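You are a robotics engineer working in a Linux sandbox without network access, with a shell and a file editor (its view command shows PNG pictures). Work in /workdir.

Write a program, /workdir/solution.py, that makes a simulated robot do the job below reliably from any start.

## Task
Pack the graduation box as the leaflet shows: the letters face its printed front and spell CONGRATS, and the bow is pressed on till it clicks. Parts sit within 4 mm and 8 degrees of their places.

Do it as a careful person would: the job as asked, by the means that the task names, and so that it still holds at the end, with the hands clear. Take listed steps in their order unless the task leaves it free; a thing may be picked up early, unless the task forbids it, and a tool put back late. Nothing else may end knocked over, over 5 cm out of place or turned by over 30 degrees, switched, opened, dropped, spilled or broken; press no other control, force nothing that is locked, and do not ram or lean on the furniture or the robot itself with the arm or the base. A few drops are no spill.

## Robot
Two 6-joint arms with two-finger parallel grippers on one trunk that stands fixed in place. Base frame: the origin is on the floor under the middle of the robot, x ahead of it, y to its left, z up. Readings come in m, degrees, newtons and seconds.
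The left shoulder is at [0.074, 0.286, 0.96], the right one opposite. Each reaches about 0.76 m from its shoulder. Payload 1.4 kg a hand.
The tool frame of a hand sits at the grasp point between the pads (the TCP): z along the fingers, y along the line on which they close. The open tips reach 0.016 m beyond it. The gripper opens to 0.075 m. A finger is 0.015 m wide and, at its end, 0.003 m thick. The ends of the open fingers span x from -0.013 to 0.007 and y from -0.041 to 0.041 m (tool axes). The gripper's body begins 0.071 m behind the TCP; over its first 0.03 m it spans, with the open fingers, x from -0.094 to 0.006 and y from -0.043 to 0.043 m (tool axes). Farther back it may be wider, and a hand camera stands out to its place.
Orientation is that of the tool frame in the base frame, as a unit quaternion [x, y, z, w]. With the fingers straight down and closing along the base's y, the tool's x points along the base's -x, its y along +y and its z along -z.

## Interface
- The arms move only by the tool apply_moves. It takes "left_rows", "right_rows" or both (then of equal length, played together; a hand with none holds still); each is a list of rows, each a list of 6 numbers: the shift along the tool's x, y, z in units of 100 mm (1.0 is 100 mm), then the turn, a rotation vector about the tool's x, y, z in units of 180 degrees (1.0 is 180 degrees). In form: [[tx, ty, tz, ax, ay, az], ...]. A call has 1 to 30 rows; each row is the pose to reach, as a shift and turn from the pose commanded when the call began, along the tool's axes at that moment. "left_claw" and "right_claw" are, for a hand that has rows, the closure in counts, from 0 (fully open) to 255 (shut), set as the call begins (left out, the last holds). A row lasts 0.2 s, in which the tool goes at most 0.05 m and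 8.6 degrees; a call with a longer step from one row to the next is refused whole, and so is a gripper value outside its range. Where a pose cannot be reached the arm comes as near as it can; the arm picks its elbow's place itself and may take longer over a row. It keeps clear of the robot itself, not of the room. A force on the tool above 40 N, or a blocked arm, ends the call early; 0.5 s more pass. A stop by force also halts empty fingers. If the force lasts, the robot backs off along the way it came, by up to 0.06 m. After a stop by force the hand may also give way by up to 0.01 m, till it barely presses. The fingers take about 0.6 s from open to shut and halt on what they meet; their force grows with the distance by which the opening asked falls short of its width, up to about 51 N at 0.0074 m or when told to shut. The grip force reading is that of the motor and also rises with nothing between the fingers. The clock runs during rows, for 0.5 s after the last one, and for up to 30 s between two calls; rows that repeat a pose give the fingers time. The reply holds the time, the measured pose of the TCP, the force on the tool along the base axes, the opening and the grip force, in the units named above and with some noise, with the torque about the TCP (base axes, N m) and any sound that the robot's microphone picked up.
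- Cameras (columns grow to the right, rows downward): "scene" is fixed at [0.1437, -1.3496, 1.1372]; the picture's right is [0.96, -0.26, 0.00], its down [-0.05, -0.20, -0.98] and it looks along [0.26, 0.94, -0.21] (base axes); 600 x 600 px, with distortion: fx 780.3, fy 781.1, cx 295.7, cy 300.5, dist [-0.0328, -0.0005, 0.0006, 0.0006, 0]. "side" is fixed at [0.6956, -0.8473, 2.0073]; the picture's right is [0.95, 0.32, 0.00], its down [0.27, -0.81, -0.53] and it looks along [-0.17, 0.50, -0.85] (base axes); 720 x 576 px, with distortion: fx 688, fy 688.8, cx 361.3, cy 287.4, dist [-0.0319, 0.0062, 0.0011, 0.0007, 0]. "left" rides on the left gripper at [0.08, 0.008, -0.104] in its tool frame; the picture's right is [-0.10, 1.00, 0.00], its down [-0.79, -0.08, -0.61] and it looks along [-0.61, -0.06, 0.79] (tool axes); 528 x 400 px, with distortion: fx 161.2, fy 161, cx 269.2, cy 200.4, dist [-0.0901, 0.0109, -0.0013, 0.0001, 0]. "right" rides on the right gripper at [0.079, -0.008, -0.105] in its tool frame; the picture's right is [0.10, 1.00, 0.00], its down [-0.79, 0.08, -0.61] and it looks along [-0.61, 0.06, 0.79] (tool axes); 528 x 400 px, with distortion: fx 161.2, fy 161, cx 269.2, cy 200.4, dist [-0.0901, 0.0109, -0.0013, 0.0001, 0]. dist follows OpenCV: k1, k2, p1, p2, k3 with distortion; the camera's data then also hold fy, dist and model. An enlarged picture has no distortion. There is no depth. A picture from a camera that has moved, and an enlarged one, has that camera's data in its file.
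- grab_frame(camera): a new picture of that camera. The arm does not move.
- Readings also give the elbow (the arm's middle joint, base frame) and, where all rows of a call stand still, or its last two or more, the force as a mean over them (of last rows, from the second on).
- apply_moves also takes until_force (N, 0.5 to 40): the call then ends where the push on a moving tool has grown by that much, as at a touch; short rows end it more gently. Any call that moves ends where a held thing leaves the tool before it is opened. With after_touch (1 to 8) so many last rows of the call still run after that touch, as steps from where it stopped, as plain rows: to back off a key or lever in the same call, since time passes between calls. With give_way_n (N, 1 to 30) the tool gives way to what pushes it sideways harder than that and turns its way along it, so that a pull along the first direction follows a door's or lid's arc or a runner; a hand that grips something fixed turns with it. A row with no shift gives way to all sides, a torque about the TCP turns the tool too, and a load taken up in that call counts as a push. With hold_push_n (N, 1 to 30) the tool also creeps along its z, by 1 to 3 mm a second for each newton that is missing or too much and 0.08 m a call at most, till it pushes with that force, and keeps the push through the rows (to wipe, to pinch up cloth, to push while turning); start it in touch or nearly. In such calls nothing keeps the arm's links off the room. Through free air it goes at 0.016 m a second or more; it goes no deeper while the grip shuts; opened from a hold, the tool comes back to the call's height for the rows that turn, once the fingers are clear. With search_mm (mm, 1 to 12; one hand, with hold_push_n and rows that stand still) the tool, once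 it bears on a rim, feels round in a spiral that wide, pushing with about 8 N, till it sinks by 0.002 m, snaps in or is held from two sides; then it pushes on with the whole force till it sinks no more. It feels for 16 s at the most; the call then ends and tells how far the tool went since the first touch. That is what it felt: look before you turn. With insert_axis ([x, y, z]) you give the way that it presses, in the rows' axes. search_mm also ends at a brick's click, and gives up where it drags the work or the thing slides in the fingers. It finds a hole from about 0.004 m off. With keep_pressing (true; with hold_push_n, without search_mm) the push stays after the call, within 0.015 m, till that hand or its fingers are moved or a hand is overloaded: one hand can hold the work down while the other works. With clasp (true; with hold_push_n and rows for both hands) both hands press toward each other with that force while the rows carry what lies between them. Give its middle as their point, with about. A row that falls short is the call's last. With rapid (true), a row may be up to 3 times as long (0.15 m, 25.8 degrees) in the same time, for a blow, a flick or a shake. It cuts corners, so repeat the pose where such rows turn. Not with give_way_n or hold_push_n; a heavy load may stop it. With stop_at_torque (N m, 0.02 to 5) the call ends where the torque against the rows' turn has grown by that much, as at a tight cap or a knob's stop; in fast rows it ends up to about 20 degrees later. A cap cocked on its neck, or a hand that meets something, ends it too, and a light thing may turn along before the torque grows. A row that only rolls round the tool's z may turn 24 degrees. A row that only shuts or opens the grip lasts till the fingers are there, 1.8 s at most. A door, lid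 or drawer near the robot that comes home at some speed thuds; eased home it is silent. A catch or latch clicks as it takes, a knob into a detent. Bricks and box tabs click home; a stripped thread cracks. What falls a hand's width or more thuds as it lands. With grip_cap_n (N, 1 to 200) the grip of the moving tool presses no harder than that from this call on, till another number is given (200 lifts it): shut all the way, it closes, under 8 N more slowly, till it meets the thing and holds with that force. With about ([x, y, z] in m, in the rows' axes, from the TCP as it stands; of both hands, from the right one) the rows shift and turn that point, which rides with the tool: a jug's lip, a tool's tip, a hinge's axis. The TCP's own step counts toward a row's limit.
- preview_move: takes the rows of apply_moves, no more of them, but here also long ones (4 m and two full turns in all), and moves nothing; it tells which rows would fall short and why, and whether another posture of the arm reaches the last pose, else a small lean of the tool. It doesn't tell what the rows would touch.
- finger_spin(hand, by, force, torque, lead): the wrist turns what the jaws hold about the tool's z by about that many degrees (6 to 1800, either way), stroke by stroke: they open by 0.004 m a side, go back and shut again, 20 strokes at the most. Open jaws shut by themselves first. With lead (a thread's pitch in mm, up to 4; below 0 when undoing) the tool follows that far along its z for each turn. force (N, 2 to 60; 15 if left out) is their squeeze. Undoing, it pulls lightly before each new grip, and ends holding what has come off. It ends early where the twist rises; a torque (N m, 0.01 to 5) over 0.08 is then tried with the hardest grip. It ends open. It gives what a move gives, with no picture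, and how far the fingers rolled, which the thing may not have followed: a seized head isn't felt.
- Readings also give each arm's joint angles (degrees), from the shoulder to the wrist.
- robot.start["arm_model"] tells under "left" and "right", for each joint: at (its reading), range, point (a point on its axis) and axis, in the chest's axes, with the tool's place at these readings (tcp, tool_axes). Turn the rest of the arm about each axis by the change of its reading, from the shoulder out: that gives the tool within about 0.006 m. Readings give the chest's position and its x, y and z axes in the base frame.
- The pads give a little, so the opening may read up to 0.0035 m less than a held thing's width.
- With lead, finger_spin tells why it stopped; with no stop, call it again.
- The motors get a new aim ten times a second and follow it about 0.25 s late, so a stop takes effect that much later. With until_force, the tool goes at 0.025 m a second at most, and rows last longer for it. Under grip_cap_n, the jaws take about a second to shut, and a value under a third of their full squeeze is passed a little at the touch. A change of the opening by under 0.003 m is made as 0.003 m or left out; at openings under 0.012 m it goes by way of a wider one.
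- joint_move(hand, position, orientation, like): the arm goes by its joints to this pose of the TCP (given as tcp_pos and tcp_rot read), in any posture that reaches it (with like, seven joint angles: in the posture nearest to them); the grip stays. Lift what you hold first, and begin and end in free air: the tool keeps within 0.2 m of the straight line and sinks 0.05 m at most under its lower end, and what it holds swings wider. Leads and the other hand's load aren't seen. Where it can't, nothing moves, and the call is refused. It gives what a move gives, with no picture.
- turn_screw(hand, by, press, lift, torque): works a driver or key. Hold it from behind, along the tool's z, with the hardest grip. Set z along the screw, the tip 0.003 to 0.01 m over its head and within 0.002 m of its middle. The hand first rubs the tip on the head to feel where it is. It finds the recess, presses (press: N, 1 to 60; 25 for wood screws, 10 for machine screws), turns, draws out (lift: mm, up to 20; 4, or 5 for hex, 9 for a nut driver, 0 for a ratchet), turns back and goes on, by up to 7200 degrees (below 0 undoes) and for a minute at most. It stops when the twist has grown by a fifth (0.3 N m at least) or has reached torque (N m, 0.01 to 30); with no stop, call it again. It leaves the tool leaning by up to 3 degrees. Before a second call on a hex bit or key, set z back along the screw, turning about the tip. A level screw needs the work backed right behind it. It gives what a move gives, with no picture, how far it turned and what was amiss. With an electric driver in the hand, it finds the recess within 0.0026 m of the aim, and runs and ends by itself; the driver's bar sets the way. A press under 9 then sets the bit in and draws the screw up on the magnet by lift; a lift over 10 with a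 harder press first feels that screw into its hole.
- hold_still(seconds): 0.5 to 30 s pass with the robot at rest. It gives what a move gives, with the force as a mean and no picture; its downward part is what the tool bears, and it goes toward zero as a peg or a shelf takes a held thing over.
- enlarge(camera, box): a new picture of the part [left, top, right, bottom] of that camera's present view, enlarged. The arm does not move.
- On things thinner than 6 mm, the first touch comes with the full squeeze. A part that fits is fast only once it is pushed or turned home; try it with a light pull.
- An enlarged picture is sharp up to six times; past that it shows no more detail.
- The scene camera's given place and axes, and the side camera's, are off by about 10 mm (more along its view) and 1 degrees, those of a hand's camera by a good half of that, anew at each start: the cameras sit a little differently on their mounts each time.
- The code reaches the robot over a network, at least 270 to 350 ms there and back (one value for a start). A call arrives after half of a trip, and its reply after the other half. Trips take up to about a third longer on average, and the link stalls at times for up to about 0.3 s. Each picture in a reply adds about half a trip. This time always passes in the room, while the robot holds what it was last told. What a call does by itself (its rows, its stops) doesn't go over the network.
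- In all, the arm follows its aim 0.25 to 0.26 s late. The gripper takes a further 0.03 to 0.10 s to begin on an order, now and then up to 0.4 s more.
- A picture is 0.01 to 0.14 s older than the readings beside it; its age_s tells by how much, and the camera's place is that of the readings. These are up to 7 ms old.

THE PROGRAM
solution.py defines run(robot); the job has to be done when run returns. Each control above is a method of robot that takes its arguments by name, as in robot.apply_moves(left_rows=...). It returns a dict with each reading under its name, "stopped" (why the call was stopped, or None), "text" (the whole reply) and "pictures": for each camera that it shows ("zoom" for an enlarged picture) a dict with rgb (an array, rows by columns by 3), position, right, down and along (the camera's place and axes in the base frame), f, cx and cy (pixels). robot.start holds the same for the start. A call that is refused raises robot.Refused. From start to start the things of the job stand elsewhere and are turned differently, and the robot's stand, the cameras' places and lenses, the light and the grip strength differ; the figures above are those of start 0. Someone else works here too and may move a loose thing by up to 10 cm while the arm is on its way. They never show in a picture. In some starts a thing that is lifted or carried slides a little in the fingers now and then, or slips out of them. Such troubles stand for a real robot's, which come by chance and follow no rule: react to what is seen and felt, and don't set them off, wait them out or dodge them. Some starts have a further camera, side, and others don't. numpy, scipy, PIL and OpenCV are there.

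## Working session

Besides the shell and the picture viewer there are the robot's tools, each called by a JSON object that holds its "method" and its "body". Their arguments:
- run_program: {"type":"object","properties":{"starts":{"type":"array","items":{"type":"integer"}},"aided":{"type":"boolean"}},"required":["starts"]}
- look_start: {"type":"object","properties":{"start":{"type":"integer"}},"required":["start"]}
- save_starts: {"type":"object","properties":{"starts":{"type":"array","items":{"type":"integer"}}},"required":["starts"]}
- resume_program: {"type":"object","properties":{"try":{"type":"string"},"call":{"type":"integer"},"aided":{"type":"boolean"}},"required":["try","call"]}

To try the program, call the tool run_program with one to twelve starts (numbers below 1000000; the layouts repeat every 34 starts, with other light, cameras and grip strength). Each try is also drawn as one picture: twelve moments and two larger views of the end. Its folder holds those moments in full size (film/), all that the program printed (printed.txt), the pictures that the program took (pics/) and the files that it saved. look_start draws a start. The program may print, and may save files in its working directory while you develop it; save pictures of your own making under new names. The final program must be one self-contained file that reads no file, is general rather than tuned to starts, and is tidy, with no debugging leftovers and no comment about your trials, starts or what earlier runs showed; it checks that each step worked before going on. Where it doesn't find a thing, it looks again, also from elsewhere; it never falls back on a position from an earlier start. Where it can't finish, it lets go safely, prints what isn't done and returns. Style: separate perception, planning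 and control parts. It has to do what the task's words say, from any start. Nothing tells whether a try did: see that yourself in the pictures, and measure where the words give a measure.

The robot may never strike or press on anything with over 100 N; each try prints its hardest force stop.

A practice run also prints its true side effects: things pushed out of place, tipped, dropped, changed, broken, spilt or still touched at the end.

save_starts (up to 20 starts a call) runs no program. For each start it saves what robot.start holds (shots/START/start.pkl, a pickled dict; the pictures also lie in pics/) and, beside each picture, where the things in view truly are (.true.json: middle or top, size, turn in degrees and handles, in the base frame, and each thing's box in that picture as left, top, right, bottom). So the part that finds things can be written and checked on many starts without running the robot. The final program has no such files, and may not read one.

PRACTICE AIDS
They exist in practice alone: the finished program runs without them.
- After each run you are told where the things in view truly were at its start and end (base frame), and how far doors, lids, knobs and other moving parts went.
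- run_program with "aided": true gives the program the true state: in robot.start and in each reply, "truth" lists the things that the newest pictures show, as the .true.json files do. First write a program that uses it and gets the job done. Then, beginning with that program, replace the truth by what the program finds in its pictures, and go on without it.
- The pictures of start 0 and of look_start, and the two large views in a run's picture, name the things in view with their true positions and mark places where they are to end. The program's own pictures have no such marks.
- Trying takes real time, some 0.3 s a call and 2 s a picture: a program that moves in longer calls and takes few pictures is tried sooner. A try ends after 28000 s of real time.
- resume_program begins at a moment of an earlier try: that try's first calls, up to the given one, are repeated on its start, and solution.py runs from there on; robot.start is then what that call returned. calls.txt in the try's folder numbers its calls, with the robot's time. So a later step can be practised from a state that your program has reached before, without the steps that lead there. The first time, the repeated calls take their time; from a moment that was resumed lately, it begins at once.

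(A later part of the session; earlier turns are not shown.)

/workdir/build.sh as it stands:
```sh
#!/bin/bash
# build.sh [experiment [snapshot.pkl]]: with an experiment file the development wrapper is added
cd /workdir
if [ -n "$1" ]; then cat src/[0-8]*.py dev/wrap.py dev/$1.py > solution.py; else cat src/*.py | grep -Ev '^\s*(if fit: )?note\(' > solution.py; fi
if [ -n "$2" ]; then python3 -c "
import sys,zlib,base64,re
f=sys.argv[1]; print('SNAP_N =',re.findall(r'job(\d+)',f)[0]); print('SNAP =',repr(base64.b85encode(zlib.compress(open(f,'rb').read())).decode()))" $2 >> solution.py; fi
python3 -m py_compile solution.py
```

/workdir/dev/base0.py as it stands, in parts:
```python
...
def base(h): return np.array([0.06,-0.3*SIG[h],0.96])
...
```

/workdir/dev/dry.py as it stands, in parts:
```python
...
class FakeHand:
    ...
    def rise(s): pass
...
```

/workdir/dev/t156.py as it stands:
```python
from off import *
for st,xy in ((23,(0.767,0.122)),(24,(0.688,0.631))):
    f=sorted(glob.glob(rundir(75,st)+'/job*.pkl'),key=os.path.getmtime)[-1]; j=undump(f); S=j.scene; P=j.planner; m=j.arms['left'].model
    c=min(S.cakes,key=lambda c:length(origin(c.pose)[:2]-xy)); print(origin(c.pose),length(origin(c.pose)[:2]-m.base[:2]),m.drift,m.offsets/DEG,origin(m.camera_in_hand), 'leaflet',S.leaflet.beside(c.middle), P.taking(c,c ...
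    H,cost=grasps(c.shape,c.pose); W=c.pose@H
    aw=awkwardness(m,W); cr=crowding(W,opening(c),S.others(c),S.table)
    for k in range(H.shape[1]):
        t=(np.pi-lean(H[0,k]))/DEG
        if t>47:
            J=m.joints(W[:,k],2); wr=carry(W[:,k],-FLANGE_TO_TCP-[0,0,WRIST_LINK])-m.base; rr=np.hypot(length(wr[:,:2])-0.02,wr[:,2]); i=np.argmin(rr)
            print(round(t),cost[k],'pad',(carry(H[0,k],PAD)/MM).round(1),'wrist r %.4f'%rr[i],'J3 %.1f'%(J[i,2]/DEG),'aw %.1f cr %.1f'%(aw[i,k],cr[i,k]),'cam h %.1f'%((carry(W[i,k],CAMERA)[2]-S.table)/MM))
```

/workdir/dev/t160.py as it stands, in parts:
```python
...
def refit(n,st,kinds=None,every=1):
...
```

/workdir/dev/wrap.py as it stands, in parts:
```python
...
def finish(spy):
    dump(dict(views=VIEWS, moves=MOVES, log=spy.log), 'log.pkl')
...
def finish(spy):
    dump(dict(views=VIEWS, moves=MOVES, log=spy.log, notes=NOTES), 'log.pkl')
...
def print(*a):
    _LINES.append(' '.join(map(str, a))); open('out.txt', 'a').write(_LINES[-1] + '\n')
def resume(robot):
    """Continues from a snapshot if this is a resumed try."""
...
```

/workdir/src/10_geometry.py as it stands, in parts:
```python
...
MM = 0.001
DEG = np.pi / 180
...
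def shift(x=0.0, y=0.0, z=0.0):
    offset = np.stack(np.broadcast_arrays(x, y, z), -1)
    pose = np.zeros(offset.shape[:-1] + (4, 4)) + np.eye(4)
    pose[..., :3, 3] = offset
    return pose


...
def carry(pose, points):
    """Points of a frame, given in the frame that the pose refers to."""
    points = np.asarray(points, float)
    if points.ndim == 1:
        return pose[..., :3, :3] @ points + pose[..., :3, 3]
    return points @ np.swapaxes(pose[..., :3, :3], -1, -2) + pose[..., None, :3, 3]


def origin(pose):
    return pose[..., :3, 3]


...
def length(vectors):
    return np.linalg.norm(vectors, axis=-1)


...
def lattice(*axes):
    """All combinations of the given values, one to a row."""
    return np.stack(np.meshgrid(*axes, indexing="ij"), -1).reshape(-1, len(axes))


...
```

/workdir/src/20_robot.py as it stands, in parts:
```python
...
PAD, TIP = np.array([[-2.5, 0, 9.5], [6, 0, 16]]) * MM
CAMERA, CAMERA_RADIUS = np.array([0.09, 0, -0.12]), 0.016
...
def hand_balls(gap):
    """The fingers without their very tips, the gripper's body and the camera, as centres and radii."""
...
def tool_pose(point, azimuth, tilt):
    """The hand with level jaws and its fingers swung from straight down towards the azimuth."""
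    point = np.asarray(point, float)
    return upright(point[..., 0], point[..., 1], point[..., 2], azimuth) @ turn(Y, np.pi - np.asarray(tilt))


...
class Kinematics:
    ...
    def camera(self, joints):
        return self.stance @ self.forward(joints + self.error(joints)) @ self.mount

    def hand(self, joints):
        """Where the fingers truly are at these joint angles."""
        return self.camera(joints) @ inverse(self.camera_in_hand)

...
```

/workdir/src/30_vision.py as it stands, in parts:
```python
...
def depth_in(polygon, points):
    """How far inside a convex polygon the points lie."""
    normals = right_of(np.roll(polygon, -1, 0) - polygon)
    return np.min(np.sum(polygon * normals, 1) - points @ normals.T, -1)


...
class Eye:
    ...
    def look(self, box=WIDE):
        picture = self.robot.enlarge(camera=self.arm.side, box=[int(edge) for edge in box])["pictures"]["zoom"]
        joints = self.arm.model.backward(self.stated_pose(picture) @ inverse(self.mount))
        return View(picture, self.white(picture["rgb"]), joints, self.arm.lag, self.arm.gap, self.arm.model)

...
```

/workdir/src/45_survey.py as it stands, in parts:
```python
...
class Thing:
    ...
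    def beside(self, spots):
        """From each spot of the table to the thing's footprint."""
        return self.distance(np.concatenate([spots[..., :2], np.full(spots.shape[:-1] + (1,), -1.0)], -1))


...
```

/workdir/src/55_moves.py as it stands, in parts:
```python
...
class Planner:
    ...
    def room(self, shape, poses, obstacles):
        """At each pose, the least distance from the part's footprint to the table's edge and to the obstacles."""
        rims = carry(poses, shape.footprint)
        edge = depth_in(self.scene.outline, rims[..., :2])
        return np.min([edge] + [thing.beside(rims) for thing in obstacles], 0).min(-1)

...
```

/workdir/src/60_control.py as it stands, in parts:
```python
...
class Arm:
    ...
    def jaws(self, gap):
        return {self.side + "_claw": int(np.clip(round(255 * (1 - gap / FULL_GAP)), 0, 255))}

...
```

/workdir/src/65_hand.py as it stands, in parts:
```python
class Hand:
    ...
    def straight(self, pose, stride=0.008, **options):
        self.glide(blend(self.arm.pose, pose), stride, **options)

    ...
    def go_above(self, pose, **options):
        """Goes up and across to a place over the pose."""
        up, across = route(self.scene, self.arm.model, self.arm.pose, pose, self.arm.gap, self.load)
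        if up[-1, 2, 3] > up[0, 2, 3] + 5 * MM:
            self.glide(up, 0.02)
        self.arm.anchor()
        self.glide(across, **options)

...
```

View /workdir/dev/g.png

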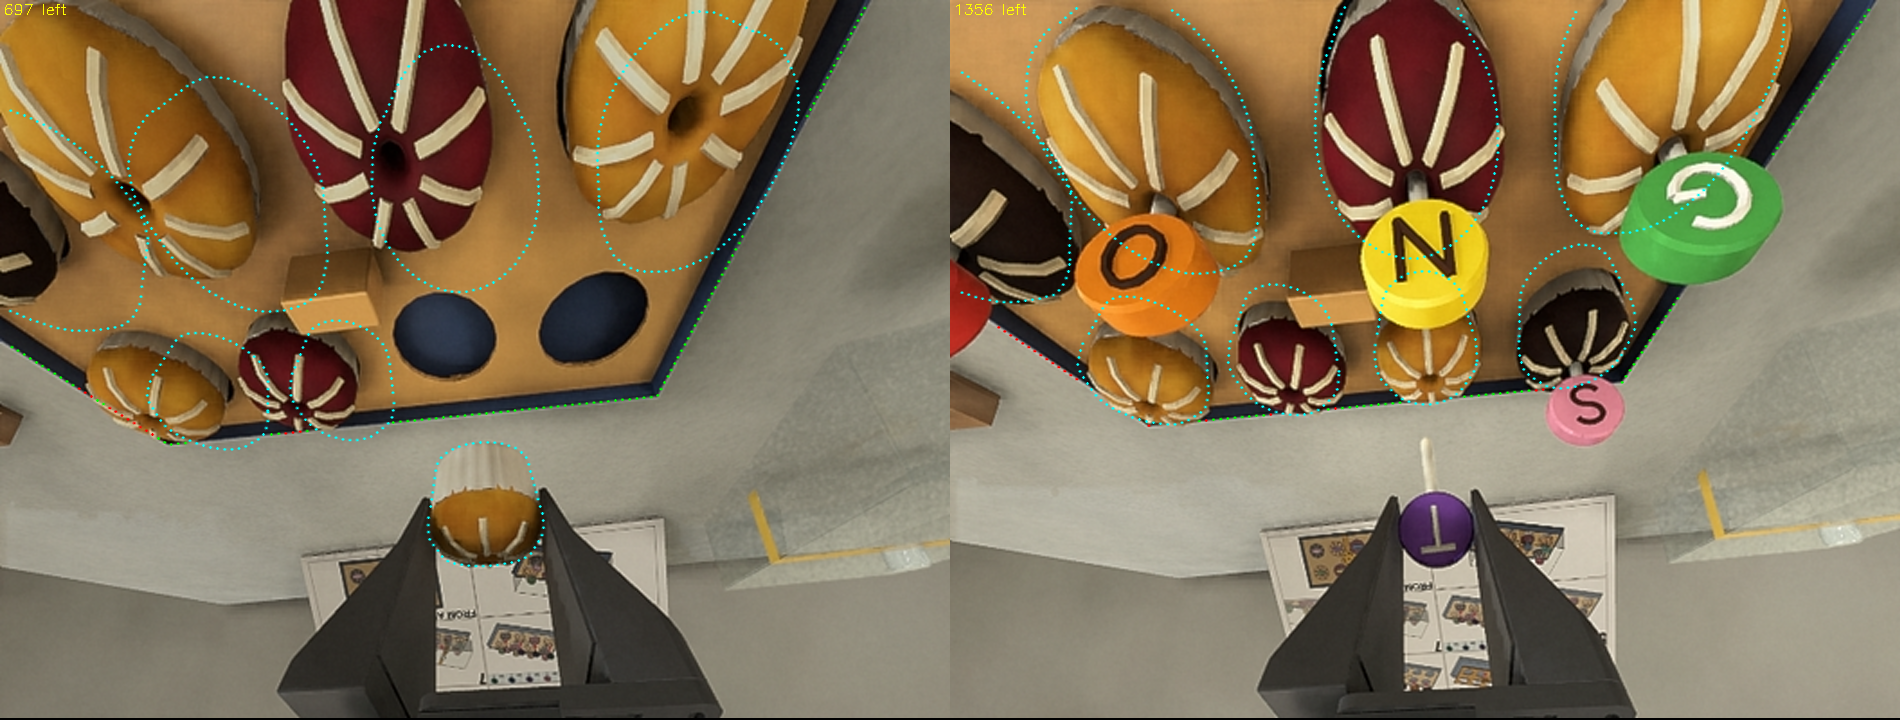

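```bash
cd /workdir/dev; cat > t162.py <<'E'
from t160 import *
import collections
D=collections.defaultdict(list)
for a in sys.argv[1:]:
    n,st=map(int,a.split(':'))
    for k,n,st,c,x,f,l in refit(n,st):
        o=x['fit']; h=[0,0,x['shape'].height/2]; d=(carry(f.pose,h)-carry(o.pose,h))/MM; t=x['truth']
        e=[(carry(p.pose,h)-t['centre'])[:2]/MM for p in (o,f)] if t else None
        if o.points>=x['shape'].least_points and o.support>0.4: D[k].append((length(d),*(length(np.array(e)) if t else (np.nan,np.nan))))
        if length(d)>2.5 and o.support>0.4: print(a,k,c,'old',((origin(o.pose)-origin(x['before']))/MM).round(1),'%.2f/%d'%(o.support,o.points),'new',((origin(f.pose)-origin(x['before']))/MM).round(1),'%.2f/%d'%(f.support,f.points),length(np.array(e)).round(1) if t else '')
for k,v in D.items():
    v=np.array(v); print(k,len(v),np.percentile(v[:,0],[50,90,99]).round(1),'err old/new',np.nanpercentile(v[:,1:],[50,90,99],axis=0).T.round(2).tolist())
E
export OMP_NUM_THREADS=1; (python3 t162.py 73:40 73:49 73:50 73:80 73:120 2>/dev/null > a.txt &  python3 t162.py 73:85 73:87 72:45 72:47 72:37 2>/dev/null > b.txt; wait); cat a.txt b.txt
```

```text
73:40 Lid 884 old [-2.9 -1.7  0.4] 0.93/76 new [-0.6 -0.9 -1.2] 0.99/88 
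73:40 Lid 886 old [-0.4 -0.8  0.1] 0.93/72 new [ 1.8  0.1 -1.1] 0.99/87 
73:40 Lid 890 old [-1.2 -0.1  0.4] 0.92/71 new [ 2.8  1.1 -1.4] 0.95/121 
73:40 Lid 922 old [-2.6 -0.4  1.4] 0.67/76 new [ 0.3 -0.8 -0.4] 0.90/90 
73:40 Lid 954 old [-0.1  1.4 -1.7] 0.45/49 new [2.3 0.7 0.5] 0.93/56 
73:40 Lid 974 old [-0.1  3.  -2.6] 0.42/57 new [-2.1  1.7  1.5] 0.96/77 
73:40 Lid 993 old [-0.2  5.7 -3. ] 0.43/56 new [-3.9  3.5  4.2] 0.97/78 
73:40 Lid 997 old [ 2.3  5.4 -2.1] 0.49/51 new [-4.2  2.5  5.7] 0.93/68 
73:40 Lid 1006 old [-3.   3.8  1.8] 0.47/78 new [-3.4  3.1  4.4] 0.90/97 
73:49 Lid 923 old [-3.9 -0.1  0.7] 0.95/84 new [-0.8 -0.4 -0.5] 0.96/98 
73:49 Lid 968 old [-0.9 -0.5  1.1] 0.96/80 new [-0.4  0.1 -2.1] 0.98/92 
73:50 Lid 865 old [-4.2 -2.2  2.1] 0.96/79 new [-1.8 -2.4  0.2] 0.97/93 
73:50 Lid 867 old [-5.  -0.6 -0.8] 0.82/80 new [ 1.9 -0.1 -1.9] 0.92/89 
73:50 Lid 871 old [3.  1.4 1. ] 0.95/73 new [5.3 1.5 0.4] 1.00/86 
73:50 Lid 893 old [-3.8 -0.7  2.1] 0.87/75 new [-0.  -0.8 -0.6] 0.93/84 
73:50 Lid 912 old [-1.2 -1.5  1.3] 0.84/70 new [ 2.3 -0.2 -0.4] 0.89/80 
73:50 Lid 916 old [-0.7 -0.6  0.1] 0.90/63 new [ 2.2  0.5 -0.3] 0.93/69 
73:80 Lid 686 old [-1.5 -1.   0. ] 0.95/78 new [-0.7  1.1 -0.9] 0.97/93 
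73:80 Lid 722 old [-5.1 -0.2  1.6] 0.89/80 new [-1.6 -1.4  0.1] 0.91/95 
73:80 Lid 724 old [-0.6  0.4  0.5] 0.89/79 new [ 2.6 -0.5 -0.3] 0.89/93 
73:80 Lid 730 old [ 3.  -0.4  1.5] 0.91/79 new [ 5.6 -0.2 -1.4] 0.94/88 
73:80 Lid 732 old [-1.6  0.2 -0.1] 0.82/82 new [ 1.5  0.5 -2.9] 0.98/87 
73:80 Lid 736 old [-0.8 -0.  -0.7] 0.88/69 new [ 2.3  0.2 -2.3] 0.95/82 
73:80 Lid 763 old [-2.2 -0.1  3.1] 0.92/74 new [ 1.7  0.4 -0. ] 0.99/91 
73:80 Lid 779 old [-0.5 -0.1  0.8] 0.88/58 new [2.7 0.1 0. ] 0.94/65 
73:120 Cake 670 old [-0.3 -0.3 -0.2] 0.66/133 new [-2.5 -0.9  1.2] 0.61/134 [2.  3.6]
73:120 Cake 673 old [ 1.2  0.2 -0. ] 0.68/114 new [-0.8 -0.3  1.6] 0.65/113 [1.9 3.3]
73:120 Cake 699 old [-0.2  0.1 -0.1] 0.72/182 new [-2.1 -0.7  1.7] 0.72/187 [1.8 3.2]
73:120 Cake 720 old [-0.5  0.2 -0.4] 0.66/130 new [-2.8 -0.3  1.2] 0.63/129 [2.3 4.2]
73:120 Cake 723 old [ 1.1 -0.6 -0.2] 0.65/112 new [-1.4 -0.9  1.6] 0.63/114 [1.1 3.4]
73:120 Lid 828 old [ 0.4  8.  -1.8] 0.95/77 new [ 2.8  9.1 -4.1] 0.97/92 
73:120 Lid 858 old [-0.2 -0.2  1.1] 0.95/78 new [ 0.3  0.4 -1.7] 0.98/85 
73:120 Lid 874 old [-0.4  0.4  1.3] 0.91/77 new [ 0.   1.  -1.4] 0.99/90 
Cake 454 [0.2 1.4 2.6] err old/new [[3.37, 8.24, 11.1], [3.48, 8.14, 11.09]]
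Bow 48 [0.  0.3 0.4] err old/new [[nan, nan, nan], [nan, nan, nan]]
Box 260 [0.6 0.7 1.1] err old/new [[3.59, 7.56, 9.12], [3.34, 7.67, 8.75]]
Insert 23 [0.5 0.9 1. ] err old/new [[2.54, 7.04, 7.96], [2.81, 6.94, 8.5]]
Pick 264 [0.1 0.7 1.4] err old/new [[3.27, 8.57, 9.37], [3.25, 8.5, 9.53]]
Lid 57 [2.5 4.7 9.4] err old/new [[nan, nan, nan], [nan, nan, nan]]
73:85 Box 838 old [10.   2.9 -2.5] 0.45/200 new [ 2.4  0.  -0.3] 0.55/221 [8.  1.4]
73:85 Lid 858 old [-3.4 -0.4  1.7] 0.86/81 new [-0.4 -0.4 -0. ] 0.96/94 
73:85 Lid 874 old [-0.4 -0.1  0.5] 0.86/108 new [ 2.3 -0.9 -0.8] 0.94/115 
73:85 Lid 891 old [-1.4 -1.5  2.6] 0.91/113 new [ 0.6 -2.1  1. ] 0.92/130 
73:87 Lid 984 old [-3.  -1.5 -2.6] 0.94/66 new [-0.4 -0.6 -4.3] 0.99/80 
73:87 Lid 986 old [-0.6 -0.5  0.4] 0.92/64 new [ 1.7  0.5 -0.7] 0.97/77 
73:87 Lid 990 old [-1.1 -0.2  0.2] 0.89/64 new [ 1.4  1.  -0.3] 0.94/77 
73:87 Lid 1012 old [-4.  -0.3  2.5] 0.69/65 new [-0.  -0.9 -0. ] 0.92/77 
73:87 Lid 1028 old [-0.1  1.   0.3] 0.69/68 new [ 3.5  0.3 -1.3] 0.83/83 
73:87 Lid 1032 old [-0.5 -0.2 -0.5] 0.66/65 new [ 1.9 -0.6 -0.7] 0.85/71 
73:87 Lid 1041 old [-0.  -1.6  0.2] 0.83/48 new [ 3.1 -1.5  0.8] 1.00/55 
73:87 Lid 1054 old [ 6.3 -0.2 -0.5] 0.87/45 new [ 5.9  0.1 -3.2] 0.94/50 
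72:47 Box 740 old [ 0.9 -2.7 -1.9] 0.81/219 new [ 0.8  0.4 -0.2] 0.68/222 [5.  2.4]
72:37 Lid 865 old [-3.6  0.  -0.3] 0.88/74 new [-1.6  2.  -2.2] 1.00/77 
72:37 Lid 867 old [-0.3 -0.7 -0.3] 0.88/73 new [ 1.4  1.3 -1.8] 0.99/78 
72:37 Lid 893 old [-1.   0.1  2.2] 0.65/72 new [ 1.2 -0.1  0.9] 0.95/79 
Cake 443 [0.3 1.3 1.9] err old/new [[2.71, 4.72, 7.65], [2.91, 4.78, 7.65]]
Bow 51 [0.  0.1 0.3] err old/new [[nan, nan, nan], [nan, nan, nan]]
Box 250 [0.6 0.7 0.9] err old/new [[2.89, 4.11, 5.13], [2.55, 3.82, 4.35]]
Insert 38 [0.3 0.6 1. ] err old/new [[1.98, 3.96, 4.5], [1.91, 4.12, 4.58]]
Pick 248 [0.1 0.8 1.9] err old/new [[1.89, 3.22, 3.91], [1.95, 3.3, 3.88]]
Lid 48 [1.4 3.4 4.6] err old/new [[nan, nan, nan], [nan, nan, nan]]
```

```bash
cd /workdir/dev; grep -n "class Trouble" -A32 ../src/10_geometry.py; python3 t156.py 2>&1 | head -40
```

```text
17:class Trouble(Exception):
18-    """A step did not work as planned."""
19-
20-
21-class Stopped(Trouble):
22-    """The robot has ended a move early."""
23-
24-
25-class OutOfReach(Trouble):
26-    """No hand can take a thing where it is."""
27-
28-    def __init__(self, thing):
29-        super().__init__(f"the {thing.name} is out of reach")
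30-
31-
32-class Lost(Trouble):
33-    """A thing is not where it was thought to be."""
34-
35-    def __init__(self, thing):
36-        super().__init__(f"the {thing.name} is not where it was")
37-        self.thing = thing
38-
39-
40-class Unseen(Lost):
41-    """A picture does not show a thing where it was thought to be."""
42-
43-
44-# ======================================================================================
45-# Geometry. Poses are 4 x 4 matrices, or stacks of them.
46-# ======================================================================================
47-
48-def turn(axis, angle):
49-    angle = np.asarray(angle, float)
[0.771 0.124 0.744] 0.7327749792039864 [-0.009 -0.002  0.003  0.003 -0.006 -0.   ] [ 0.165  0.058 -0.153 -1.819  0.99   0.364] [ 0.073  0.007 -0.092] leaflet 0.09323187363650819 inf
48 0.0 pad [ 0.   0.  25.3] wrist r 0.5554 J3 13.8 aw inf cr inf cam h 43.3
52 0.0 pad [ 0.   0.  25.4] wrist r 0.5419 J3 13.8 aw inf cr inf cam h 32.2
54 0.0 pad [ 0.   0.  25.4] wrist r 0.5357 J3 13.8 aw inf cr inf cam h 26.7
56 0.0 pad [ 0.   0.  25.4] wrist r 0.5297 J3 13.8 aw inf cr inf cam h 21.1
58 0.0 pad [ 0.   0.  25.3] wrist r 0.5240 J3 13.8 aw inf cr inf cam h 15.5
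62 0.0 pad [ 0.   0.  25.2] wrist r 0.5136 J3 17.2 aw inf cr inf cam h 4.4
66 0.0 pad [ 0.   0.  25.1] wrist r 0.5047 J3 29.7 aw 6.9 cr inf cam h -6.7
70 0.0 pad [ 0.   0.  24.9] wrist r 0.4974 J3 36.4 aw 6.1 cr inf cam h -17.7
74 0.0 pad [ 0.   0.  24.6] wrist r 0.4918 J3 41.3 aw 5.8 cr inf cam h -28.6
77 0.0 pad [ 0.   0.  24.4] wrist r 0.4888 J3 44.1 aw 5.8 cr inf cam h -36.6
48 3.0 pad [-4.9  0.  25.3] wrist r 0.5505 J3 13.8 aw inf cr inf cam h 43.3
52 3.0 pad [-4.9  0.  25.4] wrist r 0.5371 J3 13.8 aw inf cr inf cam h 32.2
54 3.0 pad [-4.9  0.  25.4] wrist r 0.5308 J3 13.8 aw inf cr inf cam h 26.7
56 3.0 pad [-4.9  0.  25.4] wrist r 0.5248 J3 13.8 aw inf cr inf cam h 21.1
58 3.0 pad [-4.9  0.  25.3] wrist r 0.5191 J3 13.8 aw inf cr inf cam h 15.5
62 3.0 pad [-4.9  0.  25.2] wrist r 0.5087 J3 25.0 aw 8.8 cr inf cam h 4.4
66 3.0 pad [-4.9  0.  25.1] wrist r 0.4999 J3 34.3 aw 6.1 cr inf cam h -6.7
70 3.0 pad [-4.9  0.  24.9] wrist r 0.4926 J3 40.5 aw 5.6 cr inf cam h -17.7
74 3.0 pad [-4.9  0.  24.6] wrist r 0.4870 J3 45.6 aw 5.3 cr inf cam h -28.6
77 3.0 pad [-4.9  0.  24.4] wrist r 0.4840 J3 48.0 aw 5.3 cr inf cam h -36.6
48 6.0 pad [-8.8  0.  25.3] wrist r 0.5466 J3 13.8 aw inf cr inf cam h 43.3
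52 6.0 pad [-8.8  0.  25.4] wrist r 0.5332 J3 13.8 aw inf cr inf cam h 32.2
54 6.0 pad [-8.8  0.  25.4] wrist r 0.5269 J3 13.8 aw inf cr inf cam h 26.7
56 6.0 pad [-8.8  0.  25.4] wrist r 0.5209 J3 13.8 aw inf cr inf cam h 21.1
58 6.0 pad [-8.8  0.  25.3] wrist r 0.5152 J3 13.1 aw inf cr inf cam h 15.5
62 6.0 pad [-8.8  0.  25.2] wrist r 0.5049 J3 29.5 aw 6.7 cr inf cam h 4.4
66 6.0 pad [-8.8  0.  25.1] wrist r 0.4960 J3 37.5 aw 5.6 cr inf cam h -6.7
70 6.0 pad [-8.8  0.  24.9] wrist r 0.4887 J3 44.1 aw 5.1 cr inf cam h -17.7
74 6.0 pad [-8.8  0.  24.6] wrist r 0.4832 J3 48.6 aw 5.0 cr inf cam h -28.6
77 6.0 pad [-8.8  0.  24.4] wrist r 0.4802 J3 50.8 aw 5.1 cr inf cam h -36.6
[0.689 0.635 0.744] 0.7123739575911989 [ 0.006 -0.001  0.     0.001 -0.007 -0.004] [-0.132  0.033  0.229  1.333  0.139  0.312] [ 0.084  0.007 -0.099] leaflet 0.38698700516938767 16.361942459353664
48 0.0 pad [ 0.   0.  24.9] wrist r 0.5347 J3 13.8 aw inf cr inf cam h 42.8
52 0.0 pad [ 0.   0.  24.9] wrist r 0.5212 J3 13.8 aw inf cr inf cam h 31.7
54 0.0 pad [ 0.   0.  24.9] wrist r 0.5149 J3 27.8 aw 6.7 cr inf cam h 26.2
56 0.0 pad [ 0.   0.  24.9] wrist r 0.5089 J3 36.8 aw 4.9 cr inf cam h 20.6
58 0.0 pad [ 0.   0.  24.9] wrist r 0.5032 J3 42.6 aw 4.3 cr inf cam h 15.0
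62 0.0 pad [ 0.   0.  24.8] wrist r 0.4929 J3 50.8 aw 3.8 cr inf cam h 3.9
66 0.0 pad [ 0.   0.  24.6] wrist r 0.4840 J3 56.5 aw 3.6 cr inf cam h -7.2
70 0.0 pad [ 0.   0.  24.4] wrist r 0.4767 J3 60.8 aw 3.7 cr inf cam h -18.2
```

```bash
cd /workdir/dev; ls x*.py; grep -il "camera" x*.py e*.py 2>/dev/null; ls ../*.md ../notes* 2>/dev/null; ls ../runs/075_start23/job*; grep -n "CAMERA" ../src_bak*/20_robot.py | grep "=" | cut -c1-150; cat x12.py | head -30
```

```text
x1.py
x10.py
x11.py
x12.py
x13.py
x14.py
x2.py
x3.py
x4.py
x5.py
x6.py
x7.py
x8.py
x9.py
x2.py
x5.py
e11.py
e14.py
e2.py
e3.py
../runs/075_start23/job186.pkl
../runs/075_start23/job219.pkl
../runs/075_start23/job250.pkl
../runs/075_start23/job284.pkl
../runs/075_start23/job315.pkl
../runs/075_start23/job348.pkl
../runs/075_start23/job379.pkl
../runs/075_start23/job88.pkl
../src_bak_063/20_robot.py:14:CAMERA, CAMERA_RADIUS = np.array([0.09, 0, -0.12]), 0.016
../src_bak_066/20_robot.py:14:CAMERA, CAMERA_RADIUS = np.array([0.09, 0, -0.12]), 0.016
../src_bak_071/20_robot.py:14:CAMERA, CAMERA_RADIUS = np.array([0.09, 0, -0.12]), 0.016
../src_bak_073/20_robot.py:14:CAMERA, CAMERA_RADIUS = np.array([0.09, 0, -0.12]), 0.016
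../src_bak_075/20_robot.py:16:CAMERA, CAMERA_RADIUS = np.array([0.09, 0, -0.12]), 0.016
def run(robot):
    import traceback
    try:
        spy, job = resume(robot); sc = job.scene; rng = np.random.default_rng(int(sc.table * 1e6))
        if not hasattr(job, 'drops'):
            T = list(rng.choice(sc.cakes, 3, replace=False)) + list(rng.choice(sc.picks, 3, replace=False)) + [t for t in (sc.bow, sc.lid, sc.insert) if rng.random() < 0.6]
            job.drops = {t: ('rise' if rng.random() < 0.5 else 'go', rng.random()) for t in T}
        glide = Hand.glide
        def glide2(self, poses, stride=0.03, **o):
            kind, u = job.drops.get(self.load, (None, 0)); arm = self.arm
            if kind == 'rise' or kind == 'go' and apart(poses[0], poses[-1]) > 0.08:
                t = self.load; del job.drops[t]; t.trail += list(origin(poses @ self.hold))
                claw = [e[2][arm.side + '_claw'] for e in spy.log if arm.side + '_claw' in e[2]][-1]
                J = arm.paced(arm.model.joints(poses)[1:], stride); n = max(2, len(J) - 3) if kind == 'rise' else max(2, int(len(J) * (0.2 + 0.7 * u * u)))
                arm.follow(J[:n]); arm.follow(J[n - 1:n + 2], free=False, **arm.jaws(arm.gap + 0.012)); arm.anchor()
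                arm.send([arm.command] * 3, **{arm.side + '_claw': claw}); tr = _truth(spy, t)
                print('[%d] DROP' % spy.n, t.name, kind, tr and tr['tilt']); _b.print('drop', t.name[:6], tr and tr['tilt'], end='; ')
                return self.moved('the held thing left the tool')
            return glide(self, poses, stride, **o)
        Hand.glide = glide2
        job.pack(); job.stand_clear(); _b.print('DONE')
    except Trouble as e: _b.print('TROUBLE', e)
    except Exception as e: print(traceback.format_exc()); _b.print('CRASH', repr(e)[:100])
    finally: finish(_b._SPY)
```

```bash
cd /workdir/dev; cat x2.py | head -40; echo ------; cat x5.py | head -30; for f in ../runs/0[12]*/solution.py ../runs/03*/solution.py; do if tail -25 $f | grep -q "CAMERA\|camera h\|cam h"; then echo $f; fi; done | head
```

```text
def run(robot):
    spy = Spy(robot)
    try:
        job = Job(spy); job.calibrate(); c = job.calibration; arm = job.arms['right']; eye = job.eyes['right']; m = arm.model
        rng = np.random.default_rng(0); target = origin(c.box); corners = carry(c.box, rectangle(.14, .08, 0))
        def ok(q):
            H = m.hand(q); C = m.camera(q); p = carry(inverse(C), corners); t = carry(inverse(C), target)
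            return (q > JOINT_LOW).all() and (q < JOINT_HIGH).all() and H[2, 3] > target[2] + .125 and C[2, 3] > target[2] + .14 and H[0, 3] < target[0] and length(origin(H)[:2] - m.base[:2]) > .26 and (p[:, 2] > .06).all() and (abs(p[:, 0] / p[:, 2]) < 1.25).all() and (p[:, 1] / p[:, 2] > -1.3).all() and t[1] / t[2] < -.05 and length(t) < .5
        Q = []
        q0 = np.array([33, 33, 68, 55, 90, 0]) * DEG
        for j in range(6):
            L = [q0 + np.eye(6)[j] * a * DEG for a in np.arange(-60, 61, (8, 5, 7, 8, 10, 20)[j])]
            Q += [q for q in L if ok(q)]
        n0 = len(Q); P = []
        while len(P) < 55:
            q = rng.uniform(JOINT_LOW, JOINT_HIGH) * [.5, 1, 1, 1, 1, 1]
            if -20 * DEG < q[1] < 75 * DEG and q[3] > -10 * DEG and abs(q[4] - 1.57) < .8 and ok(q): P.append(q)
        while P: Q.append(P.pop(int(np.argmin(length(np.array(P) - Q[-1])))))
        print(n0, len(Q)); job.extra = []
        for q in Q:
            if m.hand(np.linspace(arm.joints, q, 12))[:, 2, 3].min() < target[2] + .1: arm.follow(arm.ramp_to(q0, .035))
            arm.follow(arm.ramp_to(q, .035)); job.extra.append(eye.look_at(carry(c.box, rectangle(0.18, 0.12, 0))))
        job.park(arm); dump(job, 'job.pkl')
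    finally: finish(spy)
------
SPOTS = {(0.636, -0.09): dict(lid=(0.611, 0.255), bow=(0.439, -0.123)), (0.538, -0.024): dict(lid=(0.694, 0.344), bow=(0.409, -0.13)),
         (0.543, -0.024): dict(lid=(0.765, 0.328), bow=(0.393, -0.053)), (0.504, 0.026): dict(lid=(0.723, 0.348), bow=(0.354, -0.03))}
def run(robot):
    tr = robot.start['truth']; box = tr[0]; T = box['foot_top_z'][0]; s = box['size'][0] / .278
    spots = SPOTS[min(SPOTS, key=lambda k: length(np.array(k) - box['centre'][:2]))]
    items = [('bow', *spots['bow'], .02), ('knob', *spots['lid'], .08), ('tab', *tr[1]['centre'][:2], .02)]
    items += [(t['name'], *t['centre'][:2], .02) for t in tr if 'cake' in t['name'] or 'teal' in t['name'] or 'orange' in t['name']]
    p = robot.start['pictures']['scene']; out = []
    for name, x, y, z in items:
        d = np.array([x, y, T + z]) - p['position']; u = p['cx'] + p['f'] * (d @ p['right']) / (d @ p['along']); v = p['cy'] + p['f'] * (d @ p['down']) / (d @ p['along'])
        if min(u, v) < 50 or max(u, v) > 550: continue
        z_ = robot.enlarge(camera='scene', box=[int(u - 50), int(v - 50), int(u + 50), int(v + 50)])['pictures']['zoom']
        out.append((name, np.array([x, y, T]), s, {k: np.array(v) for k, v in z_.items()}))
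    _pk.dump(out, open('z.pkl', 'wb'))
```

```bash
cd /workdir/dev; cat > x15.py <<'E'
def run(robot):
    import traceback
    try:
        spy, job = resume(robot); S = job.scene; hand = job.hand('left'); arm = hand.arm; m = arm.model
        for tilt in (60, 68):
            r, az = lattice(np.arange(.6, .71, .02), np.arange(-50, 50, 2) * DEG).T
            H = tool_pose(np.c_[m.base[:2] + r[:, None] * np.c_[np.cos(az), np.sin(az)], 0 * r], az, tilt * DEG)
            H[:, 2, 3] += S.table + .024 - carry(H, CAMERA)[:, 2]
            pts = carry(H, hand_balls(.06)[0]); room = np.min([t.beside(pts) for t in S.things] + [depth_in(S.outline, pts[..., :2])], 0).min(-1)
            h = H[np.argmax(room)]; _b.print('room', room.max())
            hand.go_above(shift(z=.04) @ h, **arm.jaws(.06)); hand.straight(shift(z=.02) @ h)
            for dz in np.arange(0, 24, 2):
                hand.straight(shift(z=-dz * MM) @ h, free=False)
                ch = (carry(arm.pose, CAMERA)[2] - S.table) / MM
                _b.print(tilt, 24 - dz, '%.1f' % ch, 'opt %.1f' % ((arm.model.camera(arm.joints)[2, 3] - S.table) / MM), 'tip %.1f' % ((carry(arm.pose, TIP)[2] - S.table) / MM), arm.reply['left_force'])
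                if ch > 24 - dz + 5: break
            hand.eye.look(); hand.rise()
    except Exception as e: _b.print(traceback.format_exc())
    finally: finish(_b._SPY)
E
cd ..; ./build.sh x15 runs/075_start23/job379.pkl
```

```text
(no output)
```

{"method": "resume_program", "body": {"try": "runs/075_start23", "call": 379}}

```text
start 23: the program ran to its end; ended at 743 s after 35 calls; force stops 0; side effects: none; picture: runs/077_start23/film.png
truly, at the start (base frame, m): graduation gift box middle [0.64, -0.074, 0.756], turned -100.0 degrees; card insert middle [0.615, -0.404, 0.761], turned -94.0 degrees; chocolate bite cake middle [0.568, 0.286, 0.763], turned -107.0 degrees; lemon bite cake middle [0.468, 0.338, 0.763], turned -3.0 degrees; red velvet bite cake middle [0.445, 0.169, 0.763], turned 94.0 degrees; lemon bite cake middle [0.505, -0.018, 0.763], turned 93.0 degrees; lemon bite cake middle [0.442, 0.247, 0.763], turned 21.0 degrees; red velvet bite cake middle [0.546, 0.431, 0.763], turned 172.0 degrees; lemon bite cake middle [0.767, 0.122, 0.763], turned 125.0 degrees; chocolate bite cake middle [0.537, 0.205, 0.763], turned -53.0 degrees; red letter pick middle [0.416, -0.346, 0.775], turned -108.0 degrees; orange letter pick middle [0.451, -0.412, 0.775], turned -108.0 degrees; yellow letter pick middle [0.448, -0.251, 0.775], turned -108.0 degrees; green letter pick middle [0.482, -0.314, 0.775], turned -108.0 degrees; teal letter pick middle [0.401, -0.396, 0.775], turned -108.0 degrees; blue letter pick middle [0.497, -0.266, 0.775], turned -108.0 degrees
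truly, at the end (base frame, m): graduation gift box middle [0.525, -0.047, 0.756], turned -77.0 degrees; card insert middle [0.525, -0.046, 0.764], turned -77.0 degrees; chocolate bite cake middle [0.537, 0.049, 0.767], turned -145.0 degrees; lemon bite cake middle [0.472, 0.036, 0.767], turned -55.0 degrees; red velvet bite cake middle [0.565, -0.069, 0.767], turned 35.0 degrees; lemon bite cake middle [0.551, -0.009, 0.767], turned 126.0 degrees; lemon bite cake middle [0.578, -0.128, 0.767], turned -11.0 degrees; red velvet bite cake middle [0.485, -0.024, 0.767], turned 126.0 degrees; lemon bite cake middle [0.767, 0.122, 0.763], turned 125.0 degrees; chocolate bite cake middle [0.537, 0.205, 0.763], turned -53.0 degrees; red letter pick middle [0.416, -0.346, 0.775], turned -108.0 degrees; orange letter pick middle [0.451, -0.412, 0.775], turned -108.0 degrees; yellow letter pick middle [0.448, -0.251, 0.775], turned -108.0 degrees; green letter pick middle [0.482, -0.314, 0.775], turned -108.0 degrees; teal letter pick middle [0.401, -0.396, 0.775], turned -108.0 degrees; blue letter pick middle [0.497, -0.266, 0.775], turned -108.0 degrees
room 0.01994485613362341
60 24 26.1 opt 26.7 tip 31.7 [-3.9, 0.2, 0.8]
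60 22 23.4 opt 23.8 tip 28.2 [-3.9, 0.7, 0.9]
60 20 20.9 opt 21.2 tip 25.3 [-4.2, 2.0, 1.6]
60 18 18.7 opt 19.2 tip 24.1 [-0.1, -0.2, 1.1]
60 16 19.0 opt 19.5 tip 24.4 [-2.9, 0.1, 0.3]
60 14 14.0 opt 14.4 tip 18.8 [1.5, 0.2, 1.1]
60 12 13.8 opt 14.3 tip 19.0 [-3.5, 0.8, 1.3]
60 10 10.0 opt 10.4 tip 15.0 [0.1, 0.2, 1.3]
60 8 9.3 opt 9.7 tip 14.2 [-3.8, 1.1, 0.0]
60 6 7.8 opt 8.4 tip 13.6 [-5.1, 0.9, 1.0]
60 4 8.0 opt 8.6 tip 13.9 [-3.3, 1.6, 2.8]
60 2 7.7 opt 8.5 tip 14.4 [-4.9, 2.4, 3.8]
room 0.021759576079378187
68 24 24.1 opt 29.3 tip 51.8 [-3.7, 0.6, 1.4]
68 22 22.8 opt 27.9 tip 50.2 [-0.1, 0.6, 0.2]
68 20 20.3 opt 25.3 tip 47.6 [0.2, -0.3, 1.4]
68 18 18.7 opt 23.8 tip 46.6 [0.2, -0.6, 1.1]
68 16 14.7 opt 19.7 tip 41.9 [-0.1, 0.0, 1.3]
68 14 14.7 opt 19.8 tip 42.0 [3.5, -1.2, -1.3]
68 12 9.9 opt 14.7 tip 35.9 [-0.2, 0.2, 0.5]
68 10 10.8 opt 15.9 tip 38.6 [-2.5, 0.7, 1.3]
68 8 9.4 opt 14.4 tip 36.6 [3.1, -0.2, -1.1]
68 6 9.5 opt 14.6 tip 37.2 [-1.1, -0.7, 1.5]
68 4 9.5 opt 14.6 tip 37.2 [-1.2, 0.1, 2.2]
```

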